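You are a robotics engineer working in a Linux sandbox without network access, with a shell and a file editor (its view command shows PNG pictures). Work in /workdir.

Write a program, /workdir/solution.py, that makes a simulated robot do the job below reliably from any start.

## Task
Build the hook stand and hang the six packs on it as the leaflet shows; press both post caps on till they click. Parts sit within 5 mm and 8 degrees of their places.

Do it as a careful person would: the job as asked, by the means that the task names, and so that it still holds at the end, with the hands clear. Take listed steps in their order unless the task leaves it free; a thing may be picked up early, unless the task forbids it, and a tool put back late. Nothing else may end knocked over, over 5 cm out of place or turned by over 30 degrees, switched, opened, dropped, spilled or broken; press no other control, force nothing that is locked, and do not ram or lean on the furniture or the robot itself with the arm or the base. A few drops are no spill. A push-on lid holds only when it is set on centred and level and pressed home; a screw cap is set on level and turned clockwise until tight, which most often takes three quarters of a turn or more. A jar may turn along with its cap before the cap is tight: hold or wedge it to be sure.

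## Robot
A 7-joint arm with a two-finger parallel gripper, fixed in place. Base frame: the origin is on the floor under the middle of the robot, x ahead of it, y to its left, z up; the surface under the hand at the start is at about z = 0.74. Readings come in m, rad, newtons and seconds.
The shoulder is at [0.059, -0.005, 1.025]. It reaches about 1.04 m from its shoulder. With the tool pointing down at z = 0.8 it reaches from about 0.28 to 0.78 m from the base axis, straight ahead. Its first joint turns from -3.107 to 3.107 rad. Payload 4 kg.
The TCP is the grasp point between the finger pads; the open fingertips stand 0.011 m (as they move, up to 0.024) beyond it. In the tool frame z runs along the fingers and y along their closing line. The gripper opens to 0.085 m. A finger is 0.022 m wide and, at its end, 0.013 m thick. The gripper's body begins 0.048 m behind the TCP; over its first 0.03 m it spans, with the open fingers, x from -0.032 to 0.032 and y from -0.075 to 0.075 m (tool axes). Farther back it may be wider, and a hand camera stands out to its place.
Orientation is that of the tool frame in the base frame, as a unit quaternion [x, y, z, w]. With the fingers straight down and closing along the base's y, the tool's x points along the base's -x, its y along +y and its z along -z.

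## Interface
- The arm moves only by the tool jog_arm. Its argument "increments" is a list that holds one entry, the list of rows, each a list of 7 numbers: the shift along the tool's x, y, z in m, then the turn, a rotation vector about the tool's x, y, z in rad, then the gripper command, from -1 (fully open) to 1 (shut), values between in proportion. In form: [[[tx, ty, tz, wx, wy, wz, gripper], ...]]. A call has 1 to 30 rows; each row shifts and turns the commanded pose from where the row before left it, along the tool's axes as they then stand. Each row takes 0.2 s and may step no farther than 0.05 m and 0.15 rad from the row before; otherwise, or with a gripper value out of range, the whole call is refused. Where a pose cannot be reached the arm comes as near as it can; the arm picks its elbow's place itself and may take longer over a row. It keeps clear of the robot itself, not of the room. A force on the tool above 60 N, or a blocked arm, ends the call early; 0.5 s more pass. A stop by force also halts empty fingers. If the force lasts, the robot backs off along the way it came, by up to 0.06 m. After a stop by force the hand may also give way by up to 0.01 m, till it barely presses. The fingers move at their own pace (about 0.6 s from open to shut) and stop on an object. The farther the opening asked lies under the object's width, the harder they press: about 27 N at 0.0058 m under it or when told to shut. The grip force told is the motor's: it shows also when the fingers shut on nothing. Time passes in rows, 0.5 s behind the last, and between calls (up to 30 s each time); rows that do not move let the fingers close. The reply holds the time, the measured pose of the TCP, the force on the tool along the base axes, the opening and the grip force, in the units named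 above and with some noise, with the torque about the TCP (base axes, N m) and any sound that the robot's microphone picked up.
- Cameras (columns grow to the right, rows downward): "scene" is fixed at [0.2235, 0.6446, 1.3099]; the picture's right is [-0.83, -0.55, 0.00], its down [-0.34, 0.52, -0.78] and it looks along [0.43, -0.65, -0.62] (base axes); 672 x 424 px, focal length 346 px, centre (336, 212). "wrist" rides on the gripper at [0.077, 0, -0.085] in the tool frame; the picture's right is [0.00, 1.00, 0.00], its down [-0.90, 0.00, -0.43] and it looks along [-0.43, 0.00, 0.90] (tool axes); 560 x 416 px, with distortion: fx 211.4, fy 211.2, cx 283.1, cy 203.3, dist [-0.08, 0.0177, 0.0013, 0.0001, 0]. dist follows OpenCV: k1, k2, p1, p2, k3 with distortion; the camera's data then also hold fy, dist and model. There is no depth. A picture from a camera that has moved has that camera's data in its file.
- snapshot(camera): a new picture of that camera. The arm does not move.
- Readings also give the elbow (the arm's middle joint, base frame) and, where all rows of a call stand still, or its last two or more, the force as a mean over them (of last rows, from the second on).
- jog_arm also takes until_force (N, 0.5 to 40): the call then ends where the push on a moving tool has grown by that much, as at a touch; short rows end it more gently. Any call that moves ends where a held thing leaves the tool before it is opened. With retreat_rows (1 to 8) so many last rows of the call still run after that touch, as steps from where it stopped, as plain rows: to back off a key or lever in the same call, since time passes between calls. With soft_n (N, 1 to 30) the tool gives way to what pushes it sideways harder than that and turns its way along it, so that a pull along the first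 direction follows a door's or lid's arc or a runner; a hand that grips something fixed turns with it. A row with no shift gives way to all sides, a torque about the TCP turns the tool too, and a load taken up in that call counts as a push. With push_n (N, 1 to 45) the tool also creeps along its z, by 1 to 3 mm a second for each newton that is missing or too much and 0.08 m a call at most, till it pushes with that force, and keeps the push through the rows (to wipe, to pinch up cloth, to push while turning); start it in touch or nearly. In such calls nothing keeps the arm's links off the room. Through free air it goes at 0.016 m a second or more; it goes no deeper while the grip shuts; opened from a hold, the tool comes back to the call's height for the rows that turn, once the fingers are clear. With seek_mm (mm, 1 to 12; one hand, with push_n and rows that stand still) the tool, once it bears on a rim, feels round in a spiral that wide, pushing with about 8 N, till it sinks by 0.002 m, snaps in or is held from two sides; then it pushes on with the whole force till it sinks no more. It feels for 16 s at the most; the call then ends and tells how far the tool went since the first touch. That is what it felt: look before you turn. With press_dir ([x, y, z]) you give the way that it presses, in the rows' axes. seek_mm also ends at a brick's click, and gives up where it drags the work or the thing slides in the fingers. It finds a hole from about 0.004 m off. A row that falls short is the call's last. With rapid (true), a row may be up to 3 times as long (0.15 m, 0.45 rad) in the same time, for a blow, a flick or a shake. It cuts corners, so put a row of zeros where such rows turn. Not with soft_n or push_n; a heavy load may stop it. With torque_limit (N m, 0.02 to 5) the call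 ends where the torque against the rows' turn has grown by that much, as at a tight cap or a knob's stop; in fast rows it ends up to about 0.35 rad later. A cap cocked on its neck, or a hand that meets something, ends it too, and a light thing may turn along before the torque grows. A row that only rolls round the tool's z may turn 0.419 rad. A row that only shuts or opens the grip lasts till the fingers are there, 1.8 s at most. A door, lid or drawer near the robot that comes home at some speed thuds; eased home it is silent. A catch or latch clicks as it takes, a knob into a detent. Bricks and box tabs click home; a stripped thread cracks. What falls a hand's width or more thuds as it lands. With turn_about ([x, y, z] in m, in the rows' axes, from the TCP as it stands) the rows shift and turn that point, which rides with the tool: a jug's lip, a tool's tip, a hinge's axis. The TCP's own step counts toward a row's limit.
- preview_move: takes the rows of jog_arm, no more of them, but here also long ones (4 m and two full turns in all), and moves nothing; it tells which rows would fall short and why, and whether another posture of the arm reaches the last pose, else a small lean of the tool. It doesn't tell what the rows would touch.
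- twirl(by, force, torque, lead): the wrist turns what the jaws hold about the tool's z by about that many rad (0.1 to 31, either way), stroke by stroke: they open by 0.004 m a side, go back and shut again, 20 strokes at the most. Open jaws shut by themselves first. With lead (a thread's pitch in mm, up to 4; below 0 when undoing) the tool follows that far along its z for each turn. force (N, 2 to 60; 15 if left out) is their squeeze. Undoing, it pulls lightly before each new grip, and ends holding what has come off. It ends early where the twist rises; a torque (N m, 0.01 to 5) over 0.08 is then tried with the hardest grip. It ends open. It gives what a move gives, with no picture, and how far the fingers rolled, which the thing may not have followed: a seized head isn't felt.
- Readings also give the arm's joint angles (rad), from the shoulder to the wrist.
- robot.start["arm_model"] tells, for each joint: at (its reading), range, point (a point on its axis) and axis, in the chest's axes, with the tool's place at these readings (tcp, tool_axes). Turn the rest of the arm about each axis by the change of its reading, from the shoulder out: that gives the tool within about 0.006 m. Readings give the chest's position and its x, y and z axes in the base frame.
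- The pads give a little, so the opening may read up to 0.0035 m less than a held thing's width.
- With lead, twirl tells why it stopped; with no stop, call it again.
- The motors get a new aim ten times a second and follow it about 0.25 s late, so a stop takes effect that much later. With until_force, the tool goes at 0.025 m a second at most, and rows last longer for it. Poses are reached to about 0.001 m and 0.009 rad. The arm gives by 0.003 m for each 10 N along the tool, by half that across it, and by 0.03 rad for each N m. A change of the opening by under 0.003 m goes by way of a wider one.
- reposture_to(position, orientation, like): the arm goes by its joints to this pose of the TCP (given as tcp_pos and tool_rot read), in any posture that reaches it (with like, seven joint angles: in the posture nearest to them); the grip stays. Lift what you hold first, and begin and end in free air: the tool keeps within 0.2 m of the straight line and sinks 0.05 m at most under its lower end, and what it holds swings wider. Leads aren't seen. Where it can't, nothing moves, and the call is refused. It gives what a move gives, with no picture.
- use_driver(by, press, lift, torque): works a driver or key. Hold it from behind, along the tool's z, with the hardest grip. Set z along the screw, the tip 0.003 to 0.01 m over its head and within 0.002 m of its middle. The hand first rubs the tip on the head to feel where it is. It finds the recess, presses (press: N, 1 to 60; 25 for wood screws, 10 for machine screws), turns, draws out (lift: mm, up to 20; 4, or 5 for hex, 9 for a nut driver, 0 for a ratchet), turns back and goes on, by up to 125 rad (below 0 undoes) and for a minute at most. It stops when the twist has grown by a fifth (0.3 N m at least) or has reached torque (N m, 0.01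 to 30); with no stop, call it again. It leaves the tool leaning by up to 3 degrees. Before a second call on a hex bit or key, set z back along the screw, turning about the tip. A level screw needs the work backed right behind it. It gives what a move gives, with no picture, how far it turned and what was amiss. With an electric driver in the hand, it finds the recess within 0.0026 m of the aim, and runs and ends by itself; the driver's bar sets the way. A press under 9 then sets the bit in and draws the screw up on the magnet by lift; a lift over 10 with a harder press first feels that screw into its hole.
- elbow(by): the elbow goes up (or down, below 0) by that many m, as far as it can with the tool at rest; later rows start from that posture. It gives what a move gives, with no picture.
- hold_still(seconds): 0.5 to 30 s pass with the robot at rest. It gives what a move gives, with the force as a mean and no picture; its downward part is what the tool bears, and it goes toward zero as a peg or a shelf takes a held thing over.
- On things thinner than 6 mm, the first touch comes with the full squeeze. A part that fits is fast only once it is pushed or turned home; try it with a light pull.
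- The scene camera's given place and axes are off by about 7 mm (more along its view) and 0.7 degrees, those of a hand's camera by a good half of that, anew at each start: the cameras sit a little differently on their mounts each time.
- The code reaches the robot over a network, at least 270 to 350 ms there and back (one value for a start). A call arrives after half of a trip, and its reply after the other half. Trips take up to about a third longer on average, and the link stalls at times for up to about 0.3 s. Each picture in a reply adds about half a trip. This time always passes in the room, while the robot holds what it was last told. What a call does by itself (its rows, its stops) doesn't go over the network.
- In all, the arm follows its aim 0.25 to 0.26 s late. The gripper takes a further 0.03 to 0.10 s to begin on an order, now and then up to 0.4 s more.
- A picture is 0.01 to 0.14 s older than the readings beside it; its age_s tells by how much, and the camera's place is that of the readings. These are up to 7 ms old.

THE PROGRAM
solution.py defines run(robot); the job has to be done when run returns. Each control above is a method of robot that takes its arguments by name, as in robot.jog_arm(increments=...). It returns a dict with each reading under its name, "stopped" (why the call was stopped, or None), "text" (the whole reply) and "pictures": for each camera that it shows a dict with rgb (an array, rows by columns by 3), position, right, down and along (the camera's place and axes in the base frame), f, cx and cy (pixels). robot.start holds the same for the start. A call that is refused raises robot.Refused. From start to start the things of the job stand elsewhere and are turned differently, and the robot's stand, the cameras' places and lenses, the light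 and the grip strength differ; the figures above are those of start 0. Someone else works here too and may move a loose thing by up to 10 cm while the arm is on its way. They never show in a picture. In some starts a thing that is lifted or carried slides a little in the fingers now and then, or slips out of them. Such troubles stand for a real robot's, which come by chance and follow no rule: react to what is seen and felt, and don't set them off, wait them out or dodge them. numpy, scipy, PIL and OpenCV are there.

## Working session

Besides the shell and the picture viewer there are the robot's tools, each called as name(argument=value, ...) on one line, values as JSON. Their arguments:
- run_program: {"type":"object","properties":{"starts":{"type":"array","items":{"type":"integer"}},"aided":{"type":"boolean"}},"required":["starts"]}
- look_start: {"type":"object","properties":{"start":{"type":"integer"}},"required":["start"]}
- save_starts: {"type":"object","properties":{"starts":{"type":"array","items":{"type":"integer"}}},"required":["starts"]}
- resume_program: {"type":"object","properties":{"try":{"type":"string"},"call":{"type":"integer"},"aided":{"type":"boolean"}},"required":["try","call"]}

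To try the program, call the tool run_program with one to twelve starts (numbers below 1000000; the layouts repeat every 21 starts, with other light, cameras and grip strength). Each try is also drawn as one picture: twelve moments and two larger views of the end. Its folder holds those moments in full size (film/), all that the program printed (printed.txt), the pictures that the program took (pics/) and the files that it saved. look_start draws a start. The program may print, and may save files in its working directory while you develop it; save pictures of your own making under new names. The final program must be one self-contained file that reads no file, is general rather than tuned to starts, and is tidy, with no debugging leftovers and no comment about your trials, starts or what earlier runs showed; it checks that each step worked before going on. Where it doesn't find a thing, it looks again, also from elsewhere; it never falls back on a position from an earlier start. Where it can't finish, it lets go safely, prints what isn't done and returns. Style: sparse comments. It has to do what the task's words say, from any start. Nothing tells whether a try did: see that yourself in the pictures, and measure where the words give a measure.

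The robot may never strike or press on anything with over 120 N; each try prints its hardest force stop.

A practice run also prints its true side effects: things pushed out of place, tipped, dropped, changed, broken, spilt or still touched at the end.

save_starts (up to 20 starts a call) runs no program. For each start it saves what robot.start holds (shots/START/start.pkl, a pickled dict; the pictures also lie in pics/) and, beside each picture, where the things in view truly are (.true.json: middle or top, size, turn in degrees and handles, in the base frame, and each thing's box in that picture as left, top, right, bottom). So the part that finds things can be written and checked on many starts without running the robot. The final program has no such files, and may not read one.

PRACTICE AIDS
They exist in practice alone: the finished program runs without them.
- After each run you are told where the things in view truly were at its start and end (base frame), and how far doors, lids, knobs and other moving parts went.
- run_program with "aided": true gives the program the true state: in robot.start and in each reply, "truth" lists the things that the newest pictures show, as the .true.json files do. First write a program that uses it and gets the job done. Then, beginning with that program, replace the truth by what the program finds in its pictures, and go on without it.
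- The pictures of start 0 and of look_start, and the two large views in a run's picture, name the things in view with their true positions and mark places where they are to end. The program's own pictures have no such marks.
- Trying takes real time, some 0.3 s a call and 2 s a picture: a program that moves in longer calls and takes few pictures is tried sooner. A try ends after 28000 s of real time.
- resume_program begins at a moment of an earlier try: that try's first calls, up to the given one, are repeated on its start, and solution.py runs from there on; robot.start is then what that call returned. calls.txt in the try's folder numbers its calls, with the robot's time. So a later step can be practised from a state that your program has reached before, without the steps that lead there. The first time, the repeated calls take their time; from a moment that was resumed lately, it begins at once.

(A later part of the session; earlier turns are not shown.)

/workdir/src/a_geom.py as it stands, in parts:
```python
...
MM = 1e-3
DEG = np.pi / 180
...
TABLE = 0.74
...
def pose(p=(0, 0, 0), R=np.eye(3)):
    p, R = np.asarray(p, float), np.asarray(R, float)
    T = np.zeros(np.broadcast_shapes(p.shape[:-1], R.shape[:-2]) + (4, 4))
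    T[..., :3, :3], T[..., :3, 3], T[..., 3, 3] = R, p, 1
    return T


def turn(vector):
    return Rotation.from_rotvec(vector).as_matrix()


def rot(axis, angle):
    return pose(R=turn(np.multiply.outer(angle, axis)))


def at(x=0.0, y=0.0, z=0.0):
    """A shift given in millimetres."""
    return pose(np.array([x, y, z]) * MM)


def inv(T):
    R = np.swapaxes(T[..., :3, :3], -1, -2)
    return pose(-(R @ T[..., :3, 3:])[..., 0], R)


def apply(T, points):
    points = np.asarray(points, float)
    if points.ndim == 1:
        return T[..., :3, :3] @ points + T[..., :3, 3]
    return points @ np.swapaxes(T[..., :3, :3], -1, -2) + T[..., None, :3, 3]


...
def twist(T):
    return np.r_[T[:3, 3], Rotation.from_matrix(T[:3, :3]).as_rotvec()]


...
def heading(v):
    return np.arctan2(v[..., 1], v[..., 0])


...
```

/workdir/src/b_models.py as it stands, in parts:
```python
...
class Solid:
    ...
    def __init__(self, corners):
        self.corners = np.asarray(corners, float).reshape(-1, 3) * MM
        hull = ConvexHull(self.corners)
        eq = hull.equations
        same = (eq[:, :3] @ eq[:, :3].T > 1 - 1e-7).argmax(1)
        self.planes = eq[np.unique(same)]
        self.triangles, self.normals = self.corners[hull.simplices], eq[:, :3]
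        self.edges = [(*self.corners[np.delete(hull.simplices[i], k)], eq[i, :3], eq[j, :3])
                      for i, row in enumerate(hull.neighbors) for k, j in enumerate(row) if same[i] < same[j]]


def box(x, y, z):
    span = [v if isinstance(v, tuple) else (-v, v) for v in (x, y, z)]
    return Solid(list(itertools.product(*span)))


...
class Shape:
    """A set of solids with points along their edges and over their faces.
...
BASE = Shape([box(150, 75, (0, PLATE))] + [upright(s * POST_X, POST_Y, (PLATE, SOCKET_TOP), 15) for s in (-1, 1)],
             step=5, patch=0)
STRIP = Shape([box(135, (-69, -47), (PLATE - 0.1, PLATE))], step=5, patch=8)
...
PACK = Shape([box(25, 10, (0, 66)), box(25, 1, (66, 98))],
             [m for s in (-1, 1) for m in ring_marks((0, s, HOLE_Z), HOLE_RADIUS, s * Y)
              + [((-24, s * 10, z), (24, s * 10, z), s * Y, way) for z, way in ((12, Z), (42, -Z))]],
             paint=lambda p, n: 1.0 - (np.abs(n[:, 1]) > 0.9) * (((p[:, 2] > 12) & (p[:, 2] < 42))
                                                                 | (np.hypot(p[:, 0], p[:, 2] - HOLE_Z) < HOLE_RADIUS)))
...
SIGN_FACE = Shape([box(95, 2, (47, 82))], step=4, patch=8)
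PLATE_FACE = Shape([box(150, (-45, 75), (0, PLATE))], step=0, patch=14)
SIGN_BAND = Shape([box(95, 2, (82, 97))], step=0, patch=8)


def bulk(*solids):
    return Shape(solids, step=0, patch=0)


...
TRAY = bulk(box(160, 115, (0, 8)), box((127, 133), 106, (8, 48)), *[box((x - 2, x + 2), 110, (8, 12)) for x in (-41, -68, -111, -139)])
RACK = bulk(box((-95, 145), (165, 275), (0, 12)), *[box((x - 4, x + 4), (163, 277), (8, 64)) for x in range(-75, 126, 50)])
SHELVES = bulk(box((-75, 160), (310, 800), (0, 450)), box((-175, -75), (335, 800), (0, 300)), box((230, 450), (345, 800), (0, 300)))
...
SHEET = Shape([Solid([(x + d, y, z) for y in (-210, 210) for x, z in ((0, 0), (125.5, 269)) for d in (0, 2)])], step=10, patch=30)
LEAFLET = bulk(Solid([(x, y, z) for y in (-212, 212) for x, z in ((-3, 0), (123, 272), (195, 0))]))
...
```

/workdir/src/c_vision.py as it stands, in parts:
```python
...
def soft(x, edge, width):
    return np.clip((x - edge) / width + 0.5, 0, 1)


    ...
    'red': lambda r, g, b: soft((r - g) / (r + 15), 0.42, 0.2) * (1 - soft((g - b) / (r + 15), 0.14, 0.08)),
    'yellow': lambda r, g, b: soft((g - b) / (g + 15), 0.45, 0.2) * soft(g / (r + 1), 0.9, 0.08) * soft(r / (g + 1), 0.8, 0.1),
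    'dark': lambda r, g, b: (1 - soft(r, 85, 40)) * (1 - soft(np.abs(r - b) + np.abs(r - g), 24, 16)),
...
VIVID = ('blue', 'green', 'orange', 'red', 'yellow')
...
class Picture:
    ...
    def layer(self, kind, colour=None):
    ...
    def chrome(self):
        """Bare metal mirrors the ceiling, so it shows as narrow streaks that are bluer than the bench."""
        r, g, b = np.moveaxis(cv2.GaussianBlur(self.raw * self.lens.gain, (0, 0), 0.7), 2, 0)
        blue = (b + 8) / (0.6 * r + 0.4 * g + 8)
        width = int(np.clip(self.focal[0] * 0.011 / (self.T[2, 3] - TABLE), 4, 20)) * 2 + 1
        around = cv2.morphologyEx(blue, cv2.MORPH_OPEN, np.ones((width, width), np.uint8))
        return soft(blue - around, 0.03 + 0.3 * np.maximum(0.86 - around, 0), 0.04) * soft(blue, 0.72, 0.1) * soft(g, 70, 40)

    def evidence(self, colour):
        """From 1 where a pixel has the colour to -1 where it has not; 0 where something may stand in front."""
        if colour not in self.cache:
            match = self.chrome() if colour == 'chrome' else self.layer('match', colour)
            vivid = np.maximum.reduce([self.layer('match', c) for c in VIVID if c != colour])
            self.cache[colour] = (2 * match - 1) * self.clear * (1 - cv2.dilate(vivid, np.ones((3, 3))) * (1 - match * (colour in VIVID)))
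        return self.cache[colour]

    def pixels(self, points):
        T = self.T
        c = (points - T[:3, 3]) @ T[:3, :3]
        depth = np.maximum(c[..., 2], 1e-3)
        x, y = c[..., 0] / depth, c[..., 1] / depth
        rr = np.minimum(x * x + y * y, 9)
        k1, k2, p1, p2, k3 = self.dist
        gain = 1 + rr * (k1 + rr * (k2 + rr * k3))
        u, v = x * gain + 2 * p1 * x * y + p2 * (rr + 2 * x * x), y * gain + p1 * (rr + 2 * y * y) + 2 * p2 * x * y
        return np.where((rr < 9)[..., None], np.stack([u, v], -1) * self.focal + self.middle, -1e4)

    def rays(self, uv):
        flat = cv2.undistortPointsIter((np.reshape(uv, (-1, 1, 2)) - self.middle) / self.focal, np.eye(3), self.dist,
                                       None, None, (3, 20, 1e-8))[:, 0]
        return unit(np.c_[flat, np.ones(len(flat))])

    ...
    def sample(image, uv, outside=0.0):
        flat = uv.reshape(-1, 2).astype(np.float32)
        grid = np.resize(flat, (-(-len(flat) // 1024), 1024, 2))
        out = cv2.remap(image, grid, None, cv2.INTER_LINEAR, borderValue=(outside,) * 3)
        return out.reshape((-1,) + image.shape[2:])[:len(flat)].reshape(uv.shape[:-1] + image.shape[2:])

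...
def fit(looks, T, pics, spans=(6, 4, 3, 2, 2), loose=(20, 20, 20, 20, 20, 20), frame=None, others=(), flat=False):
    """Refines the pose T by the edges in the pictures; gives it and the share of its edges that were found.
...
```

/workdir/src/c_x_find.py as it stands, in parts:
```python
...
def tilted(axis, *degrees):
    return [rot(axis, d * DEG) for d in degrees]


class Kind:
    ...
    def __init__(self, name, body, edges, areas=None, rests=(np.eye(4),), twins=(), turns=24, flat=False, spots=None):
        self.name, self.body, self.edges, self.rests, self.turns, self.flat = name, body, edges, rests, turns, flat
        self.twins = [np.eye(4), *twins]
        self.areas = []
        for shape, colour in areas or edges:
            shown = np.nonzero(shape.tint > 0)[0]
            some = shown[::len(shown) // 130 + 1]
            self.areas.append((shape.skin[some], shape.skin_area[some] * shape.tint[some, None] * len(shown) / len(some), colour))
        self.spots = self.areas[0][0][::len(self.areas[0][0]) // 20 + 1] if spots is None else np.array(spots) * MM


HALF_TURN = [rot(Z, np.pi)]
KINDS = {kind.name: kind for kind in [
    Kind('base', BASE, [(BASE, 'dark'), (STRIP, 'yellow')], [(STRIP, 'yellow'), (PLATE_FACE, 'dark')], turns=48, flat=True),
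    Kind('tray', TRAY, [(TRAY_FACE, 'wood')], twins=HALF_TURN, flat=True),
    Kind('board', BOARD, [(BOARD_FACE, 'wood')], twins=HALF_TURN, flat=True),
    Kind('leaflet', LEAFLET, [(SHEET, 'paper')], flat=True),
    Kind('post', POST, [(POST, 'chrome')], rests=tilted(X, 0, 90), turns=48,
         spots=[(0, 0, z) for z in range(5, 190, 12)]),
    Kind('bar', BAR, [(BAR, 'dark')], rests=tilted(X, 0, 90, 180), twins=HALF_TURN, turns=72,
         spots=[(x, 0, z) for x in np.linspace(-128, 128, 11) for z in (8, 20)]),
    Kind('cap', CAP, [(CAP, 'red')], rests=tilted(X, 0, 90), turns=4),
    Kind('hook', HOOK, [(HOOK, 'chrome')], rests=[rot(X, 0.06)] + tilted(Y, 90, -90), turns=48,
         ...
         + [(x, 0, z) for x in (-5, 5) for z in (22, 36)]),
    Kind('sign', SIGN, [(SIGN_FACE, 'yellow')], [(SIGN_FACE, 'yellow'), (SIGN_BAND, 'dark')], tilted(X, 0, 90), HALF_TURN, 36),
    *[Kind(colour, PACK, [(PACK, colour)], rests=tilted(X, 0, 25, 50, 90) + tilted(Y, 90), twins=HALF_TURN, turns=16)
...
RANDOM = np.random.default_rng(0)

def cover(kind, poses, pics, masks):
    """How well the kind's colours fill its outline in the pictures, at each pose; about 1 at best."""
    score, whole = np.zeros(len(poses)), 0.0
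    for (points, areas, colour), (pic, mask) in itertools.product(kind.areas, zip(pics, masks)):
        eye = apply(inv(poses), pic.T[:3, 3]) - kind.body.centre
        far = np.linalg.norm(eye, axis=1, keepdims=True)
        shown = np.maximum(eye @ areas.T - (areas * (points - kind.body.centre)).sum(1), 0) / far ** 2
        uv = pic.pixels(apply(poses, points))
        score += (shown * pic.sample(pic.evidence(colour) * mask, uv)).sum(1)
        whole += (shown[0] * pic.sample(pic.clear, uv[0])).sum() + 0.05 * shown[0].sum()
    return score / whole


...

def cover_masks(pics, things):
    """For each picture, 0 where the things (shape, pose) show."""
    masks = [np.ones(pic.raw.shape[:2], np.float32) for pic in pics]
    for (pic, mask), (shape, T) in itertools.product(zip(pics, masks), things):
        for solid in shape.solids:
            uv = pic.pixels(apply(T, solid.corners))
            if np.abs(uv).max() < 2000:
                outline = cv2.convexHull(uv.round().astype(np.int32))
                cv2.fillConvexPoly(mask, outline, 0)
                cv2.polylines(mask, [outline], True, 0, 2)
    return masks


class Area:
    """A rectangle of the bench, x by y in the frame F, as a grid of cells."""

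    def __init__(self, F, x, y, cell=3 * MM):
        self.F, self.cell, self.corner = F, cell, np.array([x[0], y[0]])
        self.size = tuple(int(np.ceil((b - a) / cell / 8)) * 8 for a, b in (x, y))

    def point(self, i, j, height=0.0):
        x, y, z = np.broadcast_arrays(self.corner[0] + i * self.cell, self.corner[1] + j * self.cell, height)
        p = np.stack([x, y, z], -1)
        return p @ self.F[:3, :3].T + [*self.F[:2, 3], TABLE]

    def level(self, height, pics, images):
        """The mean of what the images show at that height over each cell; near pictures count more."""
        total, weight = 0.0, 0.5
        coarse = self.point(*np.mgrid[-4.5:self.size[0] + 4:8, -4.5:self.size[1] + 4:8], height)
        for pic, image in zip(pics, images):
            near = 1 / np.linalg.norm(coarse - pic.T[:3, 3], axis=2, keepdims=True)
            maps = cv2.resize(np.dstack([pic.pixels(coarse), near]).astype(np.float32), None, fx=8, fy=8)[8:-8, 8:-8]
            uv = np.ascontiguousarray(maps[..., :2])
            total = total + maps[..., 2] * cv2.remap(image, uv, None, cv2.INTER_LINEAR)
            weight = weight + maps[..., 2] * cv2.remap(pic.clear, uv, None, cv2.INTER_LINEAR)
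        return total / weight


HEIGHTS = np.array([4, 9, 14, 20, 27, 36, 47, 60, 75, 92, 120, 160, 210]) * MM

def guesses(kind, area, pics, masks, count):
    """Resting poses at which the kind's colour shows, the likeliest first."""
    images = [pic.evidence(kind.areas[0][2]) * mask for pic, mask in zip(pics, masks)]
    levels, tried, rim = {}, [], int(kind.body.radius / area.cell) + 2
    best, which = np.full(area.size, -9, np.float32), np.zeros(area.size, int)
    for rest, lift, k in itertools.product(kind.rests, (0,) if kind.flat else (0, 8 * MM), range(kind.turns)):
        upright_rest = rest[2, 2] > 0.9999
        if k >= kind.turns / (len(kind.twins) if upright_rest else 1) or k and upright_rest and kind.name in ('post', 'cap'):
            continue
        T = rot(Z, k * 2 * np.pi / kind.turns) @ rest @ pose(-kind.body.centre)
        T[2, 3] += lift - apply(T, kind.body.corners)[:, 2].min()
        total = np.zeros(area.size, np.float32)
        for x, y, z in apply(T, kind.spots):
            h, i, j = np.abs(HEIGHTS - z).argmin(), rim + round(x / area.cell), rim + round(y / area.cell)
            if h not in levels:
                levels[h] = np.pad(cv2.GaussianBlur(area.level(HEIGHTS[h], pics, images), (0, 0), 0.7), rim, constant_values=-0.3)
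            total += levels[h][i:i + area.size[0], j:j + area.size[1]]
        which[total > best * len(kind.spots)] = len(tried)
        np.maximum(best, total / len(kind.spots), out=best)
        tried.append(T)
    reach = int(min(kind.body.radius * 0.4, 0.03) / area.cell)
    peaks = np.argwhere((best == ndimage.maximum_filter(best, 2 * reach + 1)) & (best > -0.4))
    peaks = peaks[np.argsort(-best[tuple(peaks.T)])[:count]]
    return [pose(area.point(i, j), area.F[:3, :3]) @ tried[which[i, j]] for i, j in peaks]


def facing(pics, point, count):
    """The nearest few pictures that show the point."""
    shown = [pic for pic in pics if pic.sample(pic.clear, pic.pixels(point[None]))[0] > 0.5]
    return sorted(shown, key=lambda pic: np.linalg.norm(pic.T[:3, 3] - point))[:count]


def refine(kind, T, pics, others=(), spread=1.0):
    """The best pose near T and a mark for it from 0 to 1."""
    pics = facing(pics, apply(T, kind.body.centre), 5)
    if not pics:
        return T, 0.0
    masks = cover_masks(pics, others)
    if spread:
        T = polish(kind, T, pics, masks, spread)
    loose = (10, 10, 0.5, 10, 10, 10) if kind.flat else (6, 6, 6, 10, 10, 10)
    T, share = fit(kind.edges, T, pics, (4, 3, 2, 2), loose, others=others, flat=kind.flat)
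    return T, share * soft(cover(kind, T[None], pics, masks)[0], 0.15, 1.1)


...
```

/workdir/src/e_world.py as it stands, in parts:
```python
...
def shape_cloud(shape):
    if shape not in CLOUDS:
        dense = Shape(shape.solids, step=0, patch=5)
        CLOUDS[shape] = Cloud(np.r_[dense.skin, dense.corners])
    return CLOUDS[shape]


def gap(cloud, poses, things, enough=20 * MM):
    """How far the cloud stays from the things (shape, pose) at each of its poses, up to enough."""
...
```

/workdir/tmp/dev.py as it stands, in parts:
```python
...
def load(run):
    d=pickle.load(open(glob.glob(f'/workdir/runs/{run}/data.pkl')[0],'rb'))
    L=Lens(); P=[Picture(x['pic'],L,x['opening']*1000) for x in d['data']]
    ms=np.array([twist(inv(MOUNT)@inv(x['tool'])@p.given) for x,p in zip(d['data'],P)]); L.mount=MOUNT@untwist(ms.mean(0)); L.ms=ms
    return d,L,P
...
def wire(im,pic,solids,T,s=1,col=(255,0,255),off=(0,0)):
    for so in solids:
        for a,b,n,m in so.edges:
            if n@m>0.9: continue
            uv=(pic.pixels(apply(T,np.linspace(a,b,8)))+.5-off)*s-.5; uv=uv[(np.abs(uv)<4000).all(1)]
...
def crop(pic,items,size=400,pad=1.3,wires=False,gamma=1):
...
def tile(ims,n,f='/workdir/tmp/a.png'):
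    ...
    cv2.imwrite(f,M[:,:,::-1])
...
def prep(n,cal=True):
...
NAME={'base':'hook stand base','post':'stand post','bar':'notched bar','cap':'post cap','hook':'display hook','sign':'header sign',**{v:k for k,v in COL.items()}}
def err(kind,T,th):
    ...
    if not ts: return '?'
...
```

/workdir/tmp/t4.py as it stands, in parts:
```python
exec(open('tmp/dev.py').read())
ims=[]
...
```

View /workdir/tmp/a.png

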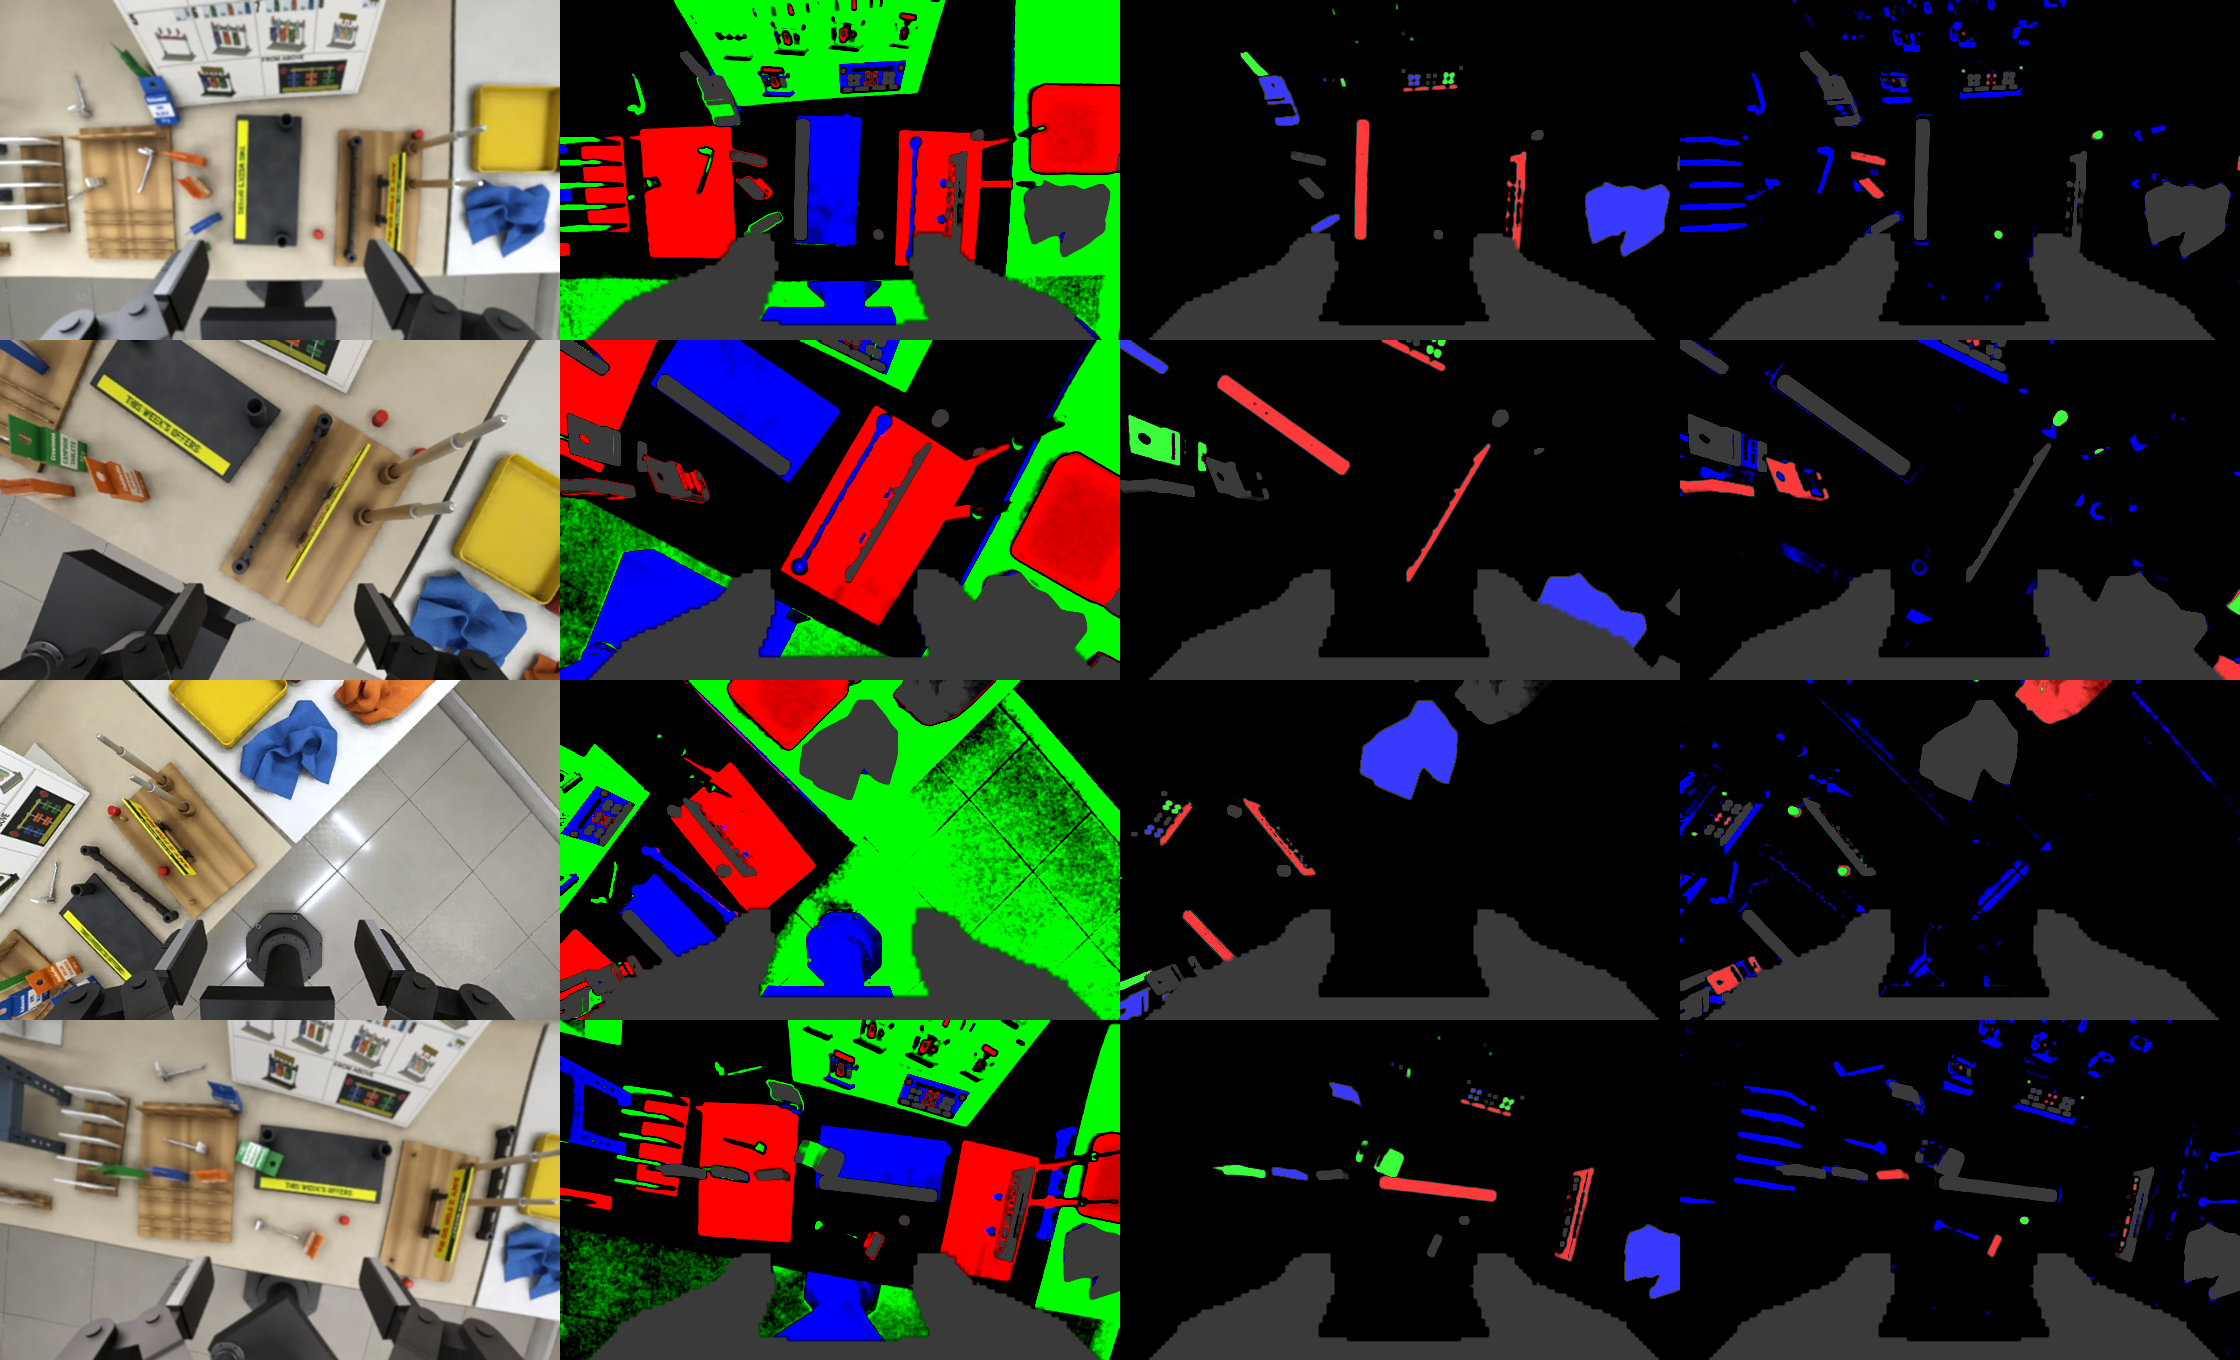

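```bash
cd /workdir; python3 - <<'E'
s=open('src/c_vision.py').read()
s=s.replace("soft((g - b) / (g + 15), 0.45, 0.2) * soft(g / (r + 1), 0.9, 0.08) * soft(r / (g + 1), 0.8, 0.1)","soft((g - b) / (g + 15), 0.5, 0.12) * soft(g / (r + 1), 0.75, 0.08) * soft(r / (g + 1), 0.8, 0.1)")
s=s.replace('''        around = cv2.morphologyEx(blue, cv2.MORPH_OPEN, np.ones((width, width), np.uint8))
        return soft(blue - around, 0.03 + 0.3 * np.maximum(0.86 - around, 0), 0.04) * soft(blue, 0.72, 0.1) * soft(g, 70, 40)
''','''        around, dim = (cv2.morphologyEx(v, cv2.MORPH_OPEN, np.ones((width, width), np.uint8)) for v in (blue, g))
        on_bench = soft(blue - around, 0.03 + 0.3 * np.maximum(0.86 - around, 0), 0.04) * soft(blue, 0.72, 0.1)
        return np.maximum(on_bench * soft(g, 95, 30), soft(g / (dim + 10), 1.45, 0.3) * soft(blue, 0.92, 0.06) * soft(g, 85, 30))
''')
s=s.replace('''            vivid = np.maximum.reduce([self.layer('match', c) for c in VIVID if c != colour])
            self.cache[colour] = (2 * match - 1) * self.clear * (1 - cv2.dilate(vivid, np.ones((3, 3))) * (1 - match * (colour in VIVID)))
''','''            front = np.maximum.reduce([self.layer('match', c) for c in VIVID + ('dark',) * (colour in ('wood', 'paper')) if c != colour])
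            self.cache[colour] = (2 * match - 1) * self.clear * (1 - cv2.dilate(front, np.ones((3, 3))) * (1 - match * (colour in VIVID)))
''')
old=s[s.index("    def pixels(self, points):"):s.index("    def rays(self, uv):")]
s=s.replace(old,'''    def pixels(self, points):
        T = self.T
        return self.project(*np.moveaxis((points - T[:3, 3]) @ T[:3, :3], -1, 0))

    def project(self, x, y, z):
        scale = 1 / np.maximum(z, 1e-3)
        x, y = x * scale, y * scale
        rr = np.minimum(x * x + y * y, 9)
        k1, k2, p1, p2, k3, fx, fy, cx, cy = np.r_[self.dist, self.focal, self.middle].tolist()
        gain = 1 + rr * (k1 + rr * (k2 + rr * k3)) + 2 * (p1 * y + p2 * x)
        uv = np.stack([(x * gain + p2 * rr) * fx + cx, (y * gain + p1 * rr) * fy + cy], -1)
        uv[rr >= 9] = -1e4
        return uv

''')
open('src/c_vision.py','w').write(s)

s=open('src/c_x_find.py').read()
a=s.index("def cover(kind"); b=s.index("def cover_masks")
s=s[:a]+'''class Judge:
    """Marks poses of a kind by how well its colours fill its outline in the pictures; about 1 at best."""

    def __init__(self, kind, pics, others):
        self.kind, self.pics, self.others = kind, pics, others
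        self.images = {}

    def image(self, pic, colour):
        if (pic, colour) not in self.images:
            self.images[pic, colour] = pic.evidence(colour) * blank_out(pic, self.others)
        return self.images[pic, colour]

    def cover(self, poses, pics):
        score, whole, centre = np.zeros(len(poses)), 0.0, self.kind.body.centre
        for (points, areas, colour), pic in itertools.product(self.kind.areas, pics):
            rel = inv(pic.T) @ poses
            eye = inv(rel)[:, :3, 3] - centre
            shown = np.maximum(eye @ areas.T - (areas * (points - centre)).sum(1), 0) / (eye ** 2).sum(1, keepdims=True)
            uv = pic.project(*np.swapaxes(rel[:, :3].astype(np.float32) @ np.c_[points, np.ones(len(points))].T.astype(np.float32), 0, 1))
            score += (shown * pic.sample(self.image(pic, colour), uv)).sum(1)
            whole += shown[0] @ (0.05 + pic.sample(np.abs(self.image(pic, colour)), uv[0]))
        return score / whole

    def polish(self, T, pics, spread=1.0):
        """Jiggles the pose T towards the best cover."""
        body, loose = self.kind.body, not self.kind.flat
        shift, spin = max(6 * MM, 0.09 * body.radius), np.clip(0.012 / body.radius, 0.08, 0.22)
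        sigma = np.array([shift, shift, 5 * MM * loose, spin * loose, spin * loose, spin]) * spread
        T = T @ pose(body.centre)
        for _ in range(7):
            x = RANDOM.normal(size=(80, 6)) * sigma
            x[0] = 0
            poses = pose(T[:3, 3] + x[:, :3], turn(x[:, 3:]) @ T[:3, :3]) @ pose(-body.centre)
            sunk = np.maximum(TABLE - 1 * MM - (poses[:, 2, :3] @ body.corners.T).min(1) - poses[:, 2, 3], 0)
            poses[:, 2, 3] += sunk
            x[:, 2] += sunk
            best = x[np.argsort(-self.cover(poses, pics))[:8]]
            step = best.mean(0)
            T = pose(T[:3, 3] + step[:3], turn(step[3:]) @ T[:3, :3])
            sigma = (0.35 * sigma + 0.5 * np.sqrt(best.var(0) + 0.5 * step ** 2)) * (sigma > 0)
        return T @ pose(-body.centre)

    def trim(self, T, pics):
        """The pose that the edges give near T, and a mark for it from 0 to 1."""
        loose = (10, 10, 0.5, 10, 10, 10) if self.kind.flat else (6, 6, 6, 10, 10, 10)
        T, share = fit(self.kind.edges, T, pics, (4, 3, 2, 2), loose, others=self.others, flat=self.kind.flat)
        return T, share * soft(self.cover(T[None], pics)[0], 0.2, 1.1)

    def near(self, point, yaw=np.eye(4), ways=2):
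        """The best pose of a thing that rests about point in whatever way, and its mark."""
        pics = facing(self.pics, point * [1, 1, 0] + Z * (TABLE + 0.02), 5)
        if not pics:
            return pose(point), 0.0
        poses, rests = self.kind.resting
        shifts = np.array([(0, 0, 0), (1, 0, 0), (-1, 0, 0), (0, 1, 0), (0, -1, 0)]) * 0.13 * self.kind.body.radius
        poses = pose((shifts + [*point[:2], TABLE])[:, None]) @ yaw @ poses
        poses, rests = poses.reshape(-1, 4, 4), np.tile(rests, len(shifts))
        order = np.argsort(-self.cover(poses, pics))
        firsts = order[np.sort(np.unique(rests[order], return_index=True)[1])[:ways]]
        poses = np.array([self.polish(T, pics) for T in poses[firsts]])
        cover = self.cover(poses, pics)
        return max((self.trim(T, pics) for T in poses[cover >= cover.max() - 0.12]), key=lambda found: found[1])

    def spots(self, area, count):
        """Places in the area where the kind's colour shows, the likeliest first."""
        kind = self.kind
        images = [self.image(pic, kind.areas[0][2]) for pic in self.pics]
        levels, rim = {}, int(kind.body.radius / area.cell) + 2
        best = np.full(area.size, -np.inf, np.float32)
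        for T in kind.resting[0]:
            total = np.zeros(area.size, np.float32)
            for x, y, z in apply(T, kind.spots):
                h, i, j = np.abs(HEIGHTS - z).argmin(), rim + round(x / area.cell), rim + round(y / area.cell)
                if h not in levels:
                    levels[h] = np.pad(cv2.GaussianBlur(area.level(HEIGHTS[h], self.pics, images), (0, 0), 0.7), rim,
                                       constant_values=-0.5)
                total += levels[h][i:i + area.size[0], j:j + area.size[1]]
            np.maximum(best, total / len(kind.spots), out=best)
        best = cv2.GaussianBlur(best, (0, 0), 0.06 * kind.body.radius / area.cell) if kind.areas[0][2] != 'chrome' else best
        reach = int(np.clip(kind.body.radius * 0.4, 0.01, 0.03) / area.cell)
        peaks = np.argwhere((best == ndimage.maximum_filter(best, 2 * reach + 1)) & (best > -0.5))
        return [area.point(i, j) for i, j in peaks[np.argsort(-best[tuple(peaks.T)])[:count]]]

    def search(self, area, tries):
        """Things of the kind in the area as (pose, mark), the surest first."""
        found = [self.near(point, pose(R=area.F[:3, :3])) for point in self.spots(area, tries)]
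        kept = []
        for T, mark in sorted(found, key=lambda f: -f[1]):
            if area.holds(apply(T, self.kind.body.centre)) and (
                    gap(shape_cloud(self.kind.body), T[None], [(self.kind.body, other) for other, _ in kept])[0] > -1.5 * MM):
                kept.append((T, mark))
        return kept


def blank_out(pic, things):
    """0 where the things (shape, pose) show in the picture, 1 elsewhere."""
    mask = np.ones(pic.raw.shape[:2], np.float32)
    for shape, T in things:
        for solid in shape.solids:
            uv = pic.pixels(apply(T, solid.outline))
            uv = uv[np.abs(uv).max(1) < 2000]
            if len(uv) > 2:
                outline = cv2.convexHull(uv.round().astype(np.int32))
                cv2.fillConvexPoly(mask, outline, 0)
                cv2.polylines(mask, [outline], True, 0, 2)
    return mask


'''+s[s.index("class Area"):s.index("def guesses")]+s[s.index("def facing"):s.index("def refine")].rstrip()+"\n"
s=s.replace('''        self.spots = self''','''        self.resting = self._resting(rests, turns)
        self.spots = self''').replace('''if spots is None else np.array(spots) * MM
''','''if spots is None else np.array(spots) * MM

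    def _resting(self, rests, turns):
        poses, ways = [], []
        for (way, rest), lift in itertools.product(enumerate(rests), (0,) if self.flat else (0, 8 * MM)):
            alike = sum(abs((rest @ twin @ inv(rest))[2, 2] - 1) < 1e-6 for twin in self.twins)
            for k in range(-(-turns // alike)):
                T = rot(Z, k * 2 * np.pi / turns) @ rest @ pose(-self.body.centre)
                T[2, 3] += lift - apply(T, self.body.corners)[:, 2].min()
                poses.append(T), ways.append(way)
        return np.array(poses), np.array(ways)
''').replace("self.name, self.body, self.edges, self.rests, self.turns, self.flat = name, body, edges, rests, turns, flat","self.name, self.body, self.edges, self.rests, self.flat = name, body, edges, rests, flat")
s=s.replace("HALF_TURN = [rot(Z, np.pi)]\n","HALF_TURN = [rot(Z, np.pi)]\nROUND = tilted(Z, *range(15, 360, 15))\n")
s=s.replace("rests=tilted(X, 0, 90), turns=48,","rests=tilted(X, 0, 90), twins=ROUND, turns=48,").replace("rests=tilted(X, 0, 90), turns=4),","rests=tilted(X, 0, 90), twins=ROUND, turns=8),")
s=s.replace('''        self.F, self.cell, self.corner = F, cell, np.array([x[0], y[0]])
''','''        self.F, self.cell, (self.corner, self.far) = F, cell, np.array([x, y]).T
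''').replace('''    def point(self, i, j''','''    def holds(self, point):
        p = apply(inv(self.F), point)[:2]
        return bool(((p > self.corner) & (p < self.far)).all())

    def point(self, i, j''')
s=s.replace("[(SIGN_FACE, 'yellow'), (SIGN_BAND, 'dark')], tilted(X, 0, 90), HALF_TURN, 36)","None, tilted(X, 0, 90), HALF_TURN, 36)")
open('src/c_x_find.py','w').write(s)
s=open('src/b_models.py').read()
s=s.replace('''for k, j in enumerate(row) if same[i] < same[j]]
''','''for k, j in enumerate(row) if same[i] < same[j]]
        self.outline = np.concatenate([np.linspace(a, b, 2 + int(np.linalg.norm(b - a) / 0.04)) for a, b, _, _ in self.edges])
''').replace("SIGN_BAND = Shape([box(95, 2, (82, 97))], step=0, patch=8)\n","")
open('src/b_models.py','w').write(s)
E
cat > tmp/t3.py <<'E'
exec(open('tmp/dev.py').read())
for n in eval(sys.argv[1]):
    d,L,P,th,B=prep(n); t0=time.time()
    A=Area(pose(B[:3,3]),(-.5,.4),(-.5,.55),8*MM)
    f=Judge(KINDS['tray'],P,[(BASE,B)]).search(A,4)[:2]
    f=sorted(f,key=lambda f:-heading(f[0][:3,3]))
    Tt=f[0][0]; Tt=Tt if Tt[:3,0]@B[:3,3]>0 else Tt@HALF_TURN[0]
    Tb,mb=Judge(KINDS['board'],P,[(BASE,B)]).search(Area(Tt,(-.15,.15),(-.75,-.45),8*MM),2)[0]; Tb=Tb if Tb[:3,0]@Tt[:3,0]>0 else Tb@HALF_TURN[0]
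    J=Judge(KINDS['leaflet'],P,[]); Tl=Tt@at(212,-300); pp=facing(P,apply(Tl,[.03,0,.07]),8); Tl,ml=J.trim(J.polish(Tl,pp),pp)
    print('==',n,'tray',round(f[0][1],2),(Tt[:3,3]*1000).round(),round(heading(Tt[:3,0])/DEG,1),'board',round(mb,2),(twist(inv(Tt)@Tb)*np.repeat([1000,1/DEG],3))[[0,1,5]].round(),'leaf',round(ml,2),(twist(inv(Tt)@Tl)*np.repeat([1000,1/DEG],3))[[0,1,5]].round(),round(time.time()-t0,1))
    others=[(STRIP,B)]; A=Area(Tt,(-.25,.33),(-.82,.33)); out=[('base',B),('tray',Tt),('board',Tb),('leaflet',Tl)]
    for name,c in (('sign',1),('blue',2),('green',2),('orange',2),('cap',2),('bar',1),('hook',3)):
        t0=time.time(); k=KINDS[name]
        ex=[(RACK,Tt),(LEAFLET,Tl)] if name=='hook' else [(BASE,B)] if name=='bar' else []
        f=Judge(k,P,others+ex).search(A,c+2+3*(name=='hook'))[:c+1]
        print('  ',name,' | '.join(f"{m:.2f} {err(k,T,th)}" for T,m in f),f'({time.time()-t0:.1f}s)',end=';' if name in('sign','green','cap') else '\n')
        f=[x for x in f[:c] if x[1]>.15]
        others+=[(k.body,T) for T,m in f]; out+=[(name,T) for T,m in f]
    pickle.dump(out,open(f'tmp/found{n}.pkl','wb'))
E
export OMP_NUM_THREADS=1 OPENBLAS_NUM_THREADS=1; python3 tmp/t3.py "RUNS[:6]" > tmp/o1 2>&1 & python3 tmp/t3.py "RUNS[6:]" > tmp/o2 2>&1; wait; cat tmp/o1 tmp/o2
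```

```text
== 0 tray 0.21 [485. 371. 740.] -0.1 board 0.72 [ -21. -595.   -1.] leaf 0.14 [ 222. -293.   -4.] 3.1
   sign 0.52 1,-0,-1 t2/0 (1.5s);   blue 0.19 4,5,8 t12/0 | 0.15 31,3,13 t73/48 | 0.00 FALSE[802 670 789] (2.0s)
   green 0.48 1,-0,1 t2/0 | 0.47 1,0,-1 t1/0 | 0.00 FALSE[420 178 796] (1.5s);   orange 0.43 1,0,2 t0/0 | 0.43 1,0,-0 t1/0 | 0.00 FALSE[765 320 790] (1.9s)
   cap 0.49 2,-0,-0 t93/0 | 0.21 2,-2,-8 t99/0 | 0.00 FALSE[765 317 761] (1.5s);   bar 0.78 1,-0,-0 t2/0 | 0.01 FALSE[513  36 757] (2.8s)
   hook 0.66 1,0,-1 t5/4 | 0.63 1,1,-0 t5/5 | 0.45 4,0,0 t5/4 | 0.32 FALSE[713 256 760] (4.8s)
== 1 tray 0.29 [484. 420. 740.] 0.1 board 0.8 [   5. -594.   -3.] leaf 0.48 [ 223. -289.   -2.] 2.5
   sign 0.53 -1,-0,-1 t4/0 | 0.00 FALSE[800 736 797] (1.1s);   blue 0.37 -1,-0,-1 t1/0 | 0.36 -1,-0,-1 t1/0 (1.9s)
   green 0.54 -0,0,3 t0/0 | 0.50 1,2,4 t23/25 | 0.01 FALSE[459 471 795] (2.3s);   orange 0.49 -1,-1,-0 t1/0 | 0.48 0,-1,-0 t0/0 | 0.04 FALSE[418 579 793] (2.5s)
   cap 0.74 -0,0,-0 t88/0 | 0.63 -0,0,1 t4/0 | 0.00 FALSE[448 293 754] (1.3s);   bar 0.65 -1,-1,-0 t1/0 | 0.01 FALSE[516  96 759] (2.8s)
   hook 0.59 1,-1,-0 t83/90 | 0.49 1,-0,-0 t1/1 | 0.34 3,2,2 t21/9 | 0.33 FALSE[417 679 774] (4.5s)
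== 2 tray 0.66 [484. 376. 740.] 0.1 board 0.75 [  -1. -591.   -0.] leaf 0.21 [ 221. -275.   -2.] 2.1
   sign 0.51 0,-0,1 t6/0 (1.2s);   blue 0.45 -0,-2,0 t1/0 | 0.43 0,-1,-0 t1/0 | 0.00 FALSE[486  38 766] (2.1s)
   green 0.51 1,-1,2 t1/0 | 0.43 1,-1,3 t1/0 | 0.00 FALSE[400 488 795] (2.0s);   orange 0.43 0,-0,6 t0/0 | 0.42 -0,-1,1 t0/0 | 0.00 FALSE[404 487 796] (1.9s)
   cap 0.43 -0,-0,-0 t84/0 | 0.29 -0,-0,1 t72/0 | 0.19 FALSE[311 255 755] (1.4s);   bar 0.92 -0,-1,-0 t0/0 | 0.01 FALSE[555  65 763] (2.0s)
   hook 0.69 0,-1,0 t4/3 | 0.69 0,-0,-1 t8/4 | 0.51 -0,-1,1 t92/90 | 0.35 FALSE[708 173 750] (5.4s)
== 3 tray 0.74 [142. 602. 740.] 50.9 board 0.78 [ -54. -588.   -6.] leaf 0.11 [ 229. -314.    3.] 1.8
   sign 0.44 -0,-1,-1 t5/0 (1.4s);   blue 0.45 -1,3,-5 t6/0 | 0.27 -1,-1,5 t1/0 | 0.00 FALSE[ 12 425 789] (2.1s)
   green 0.34 -1,0,-0 t3/18 | 0.12 FALSE[317 487 760] | 0.00 FALSE[318 658 801] (1.7s);   orange 0.45 0,-1,1 t0/0 | 0.37 -0,-1,-0 t1/0 | 0.00 FALSE[ 12 425 789] (1.5s)
   cap 0.60 -0,-1,0 t83/0 | 0.44 -0,-0,-1 t95/0 | 0.00 FALSE[ -2 413 750] (0.8s);   bar 0.60 -0,-1,-0 t2/0 | 0.02 FALSE[399 439 756] (2.6s)
   hook 0.60 -0,-1,-0 t4/4 | 0.56 -0,-1,-1 t5/4 | 0.55 -0,-0,-1 t8/4 | 0.39 FALSE[548 489 758] (4.1s)
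== 5 tray 0.65 [146. 678. 740.] 45.1 board 0.7 [ -20. -603.   -6.] leaf 0.71 [ 224. -327.    3.] 2.0
   sign 0.56 1,-3,-2 t6/0 | 0.00 FALSE[ 176 1051  791] (1.1s);   blue 0.55 -1,-2,1 t0/0 | 0.41 -1,-1,-1 t1/0 | 0.00 FALSE[ 147 1095  789] (1.9s)
   green 0.65 -2,-0,1 t3/0 | 0.58 -0,-1,0 t1/0 | 0.00 FALSE[ 149 1093  789] (1.4s);   orange 0.41 -1,0,0 t0/0 | 0.19 24,0,1 t64/0 | 0.00 FALSE[ 145 1093  789] (1.1s)
   cap 0.65 1,-1,-2 t25/0 | 0.63 -1,-1,-0 t7/0 | 0.00 FALSE[ 160 1120  750] (0.8s);   bar 0.93 -0,-1,-0 t0/0 | 0.06 FALSE[259 364 784] (2.2s)
   hook 0.56 0,-0,-2 t4/4 | 0.47 1,-1,-1 t12/4 | 0.45 -1,2,0 t10/4 | 0.23 FALSE[-178  695  774] (3.7s)
== 7 tray 0.71 [573. -40. 740.] -45.1 board 0.73 [   2. -592.    0.] leaf 0.0 [ 362. -380.   -8.] 1.8
   sign 0.54 -0,1,-1 t7/0 (1.0s);   blue 0.40 -1,-0,2 t1/0 | 0.38 -1,1,0 t1/0 | 0.06 FALSE[ -22 -598  797] (1.5s)
   green 0.49 0,0,-1 t10/10 | 0.41 -1,1,-0 t1/0 | 0.02 FALSE[476 128 790] (1.8s);   orange 0.29 -0,0,0 t1/0 | 0.11 FALSE[ 126 -200  775] | 0.03 FALSE[ 342 -107  791] (1.9s)
   cap 0.63 1,0,1 t89/0 | 0.55 1,2,2 t12/0 | 0.13 FALSE[573 174 759] (0.9s);   bar 0.64 -1,0,0 t2/0 | 0.07 FALSE[ 157 -127  778] (1.6s)
   hook 0.52 -0,0,-1 t5/4 | 0.50 -1,-0,-0 t7/4 | 0.40 FALSE[ 439 -483  758] | 0.39 FALSE[ 423 -500  763] (4.4s)
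== 10 tray 0.7 [535. 328. 740.] 0.1 board 0.83 [  -0. -593.   -0.] leaf 0.6 [ 195. -319.    3.] 2.7
   sign 0.63 1,0,-0 t5/0 (1.5s);   blue 0.45 1,1,0 t1/0 | 0.16 7,-4,2 t12/0 | 0.00 FALSE[852 651 795] (2.2s)
   green 0.49 1,0,1 t0/0 | 0.49 -0,1,-0 t2/0 | 0.03 FALSE[ 744 -114  790] (2.2s);   orange 0.49 1,1,0 t1/0 | 0.45 0,1,-1 t1/0 | 0.01 FALSE[651 156 791] (2.3s)
   cap 0.56 -0,1,-1 t93/0 | 0.44 0,-1,-4 t98/0 | 0.00 FALSE[532 380 764] (1.7s);   bar 0.52 0,0,-0 t2/0 | 0.01 FALSE[458   9 761] (2.7s)
   hook 0.63 1,1,-3 t5/4 | 0.62 1,-1,-1 t78/78 | 0.56 1,1,-1 t4/4 | 0.23 FALSE[365 329 773] (4.8s)
== 14 tray 0.62 [534. 376. 740.] 0.0 board 0.81 [  14. -591.    0.] leaf 0.0 [ 457. -305.   -6.] 2.6
   sign 0.58 1,-2,-2 t2/0 | 0.00 FALSE[836 681 800] (1.1s);   blue 0.58 1,-1,-1 t0/0 | 0.34 0,-1,-1 t1/0 | 0.00 FALSE[860 675 789] (1.7s)
   green 0.57 -0,-0,-1 t1/0 | 0.44 2,-1,0 t96/90 | 0.01 FALSE[529 350 795] (1.9s);   orange 0.38 0,-1,-1 t1/0 | 0.01 FALSE[533 352 794] | 0.00 FALSE[860 675 789] (2.2s)
   cap 0.60 2,-2,3 t19/0 | 0.56 1,-2,-0 t15/0 | 0.14 FALSE[749 508 755] (1.5s);   bar 0.73 1,-1,-1 t0/0 | 0.08 FALSE[676  48 776] (2.9s)
   hook 0.67 -0,-2,-2 t81/83 | 0.51 2,-3,-0 t88/90 | 0.35 FALSE[754 -38 758] | 0.30 FALSE[750 501 759] (5.2s)
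== 15 tray 0.75 [536. 476. 740.] 0.1 board 0.46 [  10. -592.   -0.] leaf 0.16 [ 216. -251.   -5.] 2.4
   sign 0.49 2,0,-0 t8/0 | 0.00 FALSE[ 392 -173  789] (1.0s);   blue 0.58 1,-1,0 t50/50 | 0.53 1,-0,1 t1/0 | 0.00 FALSE[ 365 -191  789] (1.8s)
   green 0.56 1,-1,1 t0/0 | 0.55 1,-1,0 t0/0 | 0.02 FALSE[438 638 778] (2.0s);   orange 0.58 1,-1,-0 t0/0 | 0.02 FALSE[436 637 785] | 0.02 FALSE[614 396 795] (1.9s)
   cap 0.72 2,-1,-0 t3/0 | 0.44 2,-1,4 t7/0 | 0.00 FALSE[429 617 753] (0.9s);   bar 0.36 1,-1,1 t1/0 | 0.05 FALSE[291  43 782] (2.3s)
   hook 0.62 1,-1,-0 t4/4 | 0.56 0,-0,1 t4/4 | 0.53 1,0,-1 t5/4 | 0.38 FALSE[795 292 766] (4.7s)
== 17 tray 0.78 [147. 609. 740.] 45.0 board 0.82 [   0. -592.   -0.] leaf 0.09 [ 262. -240.   -5.] 1.6
   sign 0.54 1,1,-1 t5/0 (1.0s);   blue 0.37 -1,-0,-0 t1/0 | 0.13 17,14,9 t13/46 | 0.00 FALSE[ 159 1044  789] (1.9s)
   green 0.66 -1,1,0 t1/0 | 0.47 -0,-1,1 t1/0 | 0.02 FALSE[156 621 799] (1.6s);   orange 0.42 0,1,-0 t1/0 | 0.33 -1,-0,0 t0/0 | 0.05 FALSE[ 29 455 797] (1.6s)
   cap 0.55 -1,-0,1 t8/0 | 0.24 0,-1,-0 t87/0 | 0.15 FALSE[209 490 761] (1.1s);   bar 0.69 1,-0,-1 t2/0 | 0.05 FALSE[184 309 792] (2.4s)
   hook 0.62 1,-0,-1 t93/93 | 0.47 -1,0,-1 t5/4 | 0.36 FALSE[529 512 767] | 0.34 FALSE[331 751 774] (4.9s)
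== 18 tray 0.66 [436. 425. 740.] 0.2 board 0.63 [  -1. -590.    0.] leaf 0.53 [ 216. -292.   -0.] 2.2
   sign 0.61 1,-1,-1 t7/0 (1.3s);   blue 0.52 2,-1,-0 t0/0 | 0.46 0,-1,1 t10/10 | 0.00 FALSE[414 183 760] (2.3s)
   green 0.61 2,1,2 t89/83 | 0.44 1,-1,0 t1/0 | 0.01 FALSE[242 335 790] (1.7s);   orange 0.69 1,-1,-0 t1/0 | 0.41 1,-2,-0 t1/0 | 0.00 FALSE[724 510 791] (2.0s)
   cap 0.65 1,-0,0 t6/0 | 0.61 1,-3,-1 t26/0 | 0.00 FALSE[304 584 753] (1.2s);   bar 0.85 1,-2,0 t0/0 | 0.22 FALSE[190  42 752] (2.3s)
   hook 0.57 2,-1,-1 t5/4 | 0.51 1,-1,-2 t4/5 | 0.31 FALSE[413 694 767] | 0.26 1,-1,-0 t98/104 (4.2s)
== 20 tray 0.73 [433. 428. 740.] 0.1 board 0.76 [ -10. -595.   -3.] leaf 0.09 [ 236. -287.    4.] 1.7
   sign 0.58 -1,1,-3 t2/0 | 0.00 FALSE[264 260 795] (1.0s);   blue 0.52 -2,1,-1 t1/0 | 0.27 7,5,-1 t18/15 | 0.00 FALSE[440  97 768] (1.4s)
   green 0.53 -2,1,1 t2/0 | 0.47 -2,1,3 t0/0 | 0.01 FALSE[449 389 796] (1.6s);   orange 0.45 -2,1,0 t1/0 | 0.38 -2,1,0 t1/0 | 0.02 FALSE[332 250 789] (1.6s)
   cap 0.34 -3,0,-1 t88/0 | 0.32 -2,0,-1 t88/90 | 0.14 FALSE[325 248 765] (1.3s);   bar 0.59 -2,0,-0 t1/0 | 0.17 FALSE[192  75 763] (1.8s)
   hook 0.66 -1,1,-2 t5/4 | 0.64 -2,-2,-2 t8/13 | 0.56 -2,1,0 t3/4 | 0.51 FALSE[633   2 757] (4.2s)
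```

```bash
cd /workdir; cat > tmp/t4.py <<'E'
exec(open('tmp/dev.py').read())
ims=[]
for n,k in ((0,1),(7,0),(14,1),(15,1),(17,2),(5,2)):
    d,L,P,th,B=prep(n); p=P[k]; F=dict(pickle.load(open(f'tmp/found{n}.pkl','rb')))
    im=np.clip(p.raw*L.gain,0,255).astype(np.uint8); wire(im,p,SHEET.solids,F['leaflet']); wire(im,p,TRAY.solids+RACK.solids+SHELVES.solids,F['tray'],col=(0,255,255)); ims.append(im[:300])
tile(ims,3,'tmp/b.png'); ims=[]
for n,name,c in ((0,'blue',(685,266)),(0,'blue',(418,171)),(5,'orange',None),(7,'orange',(126,-200)),(17,'blue',(300,740)),(20,'blue',(230,370)),(3,'green',(317,487)),(14,'orange',(400,560)),(15,'orange',(300,400))):
    d,L,P,th,B=prep(n); F=[T for k,T in pickle.load(open(f'tmp/found{n}.pkl','rb')) if k==name]
    ts=[t for t in th if t['name']==NAME[name]]; print(n,[(t['centre'],t['tilt']) for t in ts])
    t=max(ts,key=lambda t:min(np.linalg.norm(apply(T,PACK.centre)-t['centre']) for T in F)) if n else min(ts,key=lambda t:np.linalg.norm(np.array(t['centre'][:2])*1000-c))
    pp=facing(P,np.array(t['centre'])*[1,1,0]+[0,0,.76],5)
    for p in pp:
        im=crop(p,[(Shape([box(60,60,60)],step=0,patch=0),pose(t['centre'])@at(z=900))][:0]+[(bulk(box(45,45,45)),pose(t['centre']))],150,1.0,wires=True) if 0 else None
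        uv=p.pixels(np.array([t['centre']]))[0]; w=211*.16/np.linalg.norm(p.T[:3,3]-t['centre']); s=170/w; off=uv-w/2
        im=cv2.warpAffine(np.clip(p.raw*L.gain,0,255).astype(np.uint8),np.array([[s,0,(.5-off[0])*s-.5],[0,s,(.5-off[1])*s-.5]]),(170,170),flags=cv2.INTER_CUBIC)
        for T in F: wire(im,p,PACK.solids,T,s,off=off)
        ims.append(im)
    ims+=[np.zeros((170,170,3),np.uint8)]*(5-len(pp))
tile(ims,10)
a=cv2.imread('tmp/a.png');b=cv2.imread('tmp/b.png'); cv2.imwrite('tmp/a.png',np.vstack([b,a[:,:1680]]))
E
python3 tmp/t4.py
```

```text
0 [([0.685, 0.266, 0.78], 48), ([0.418, 0.171, 0.789], 0)]
0 [([0.685, 0.266, 0.78], 48), ([0.418, 0.171, 0.789], 0)]
5 [([0.244, 0.552, 0.789], 0), ([0.324, 0.864, 0.789], 0)]
7 [([0.17, -0.183, 0.789], 0), ([0.578, 0.17, 0.789], 0)]
17 [([0.158, 0.616, 0.797], 0), ([0.306, 0.744, 0.781], 46)]
20 [([0.256, 0.442, 0.794], 15), ([0.449, 0.385, 0.797], 0)]
3 [([0.033, 0.675, 0.794], 18), ([0.301, 0.526, 0.759], 80)]
14 [([0.396, 0.551, 0.789], 0), ([0.348, 0.393, 0.789], 0)]
15 [([0.477, 0.171, 0.789], 0), ([0.319, 0.431, 0.75], 90)]
```

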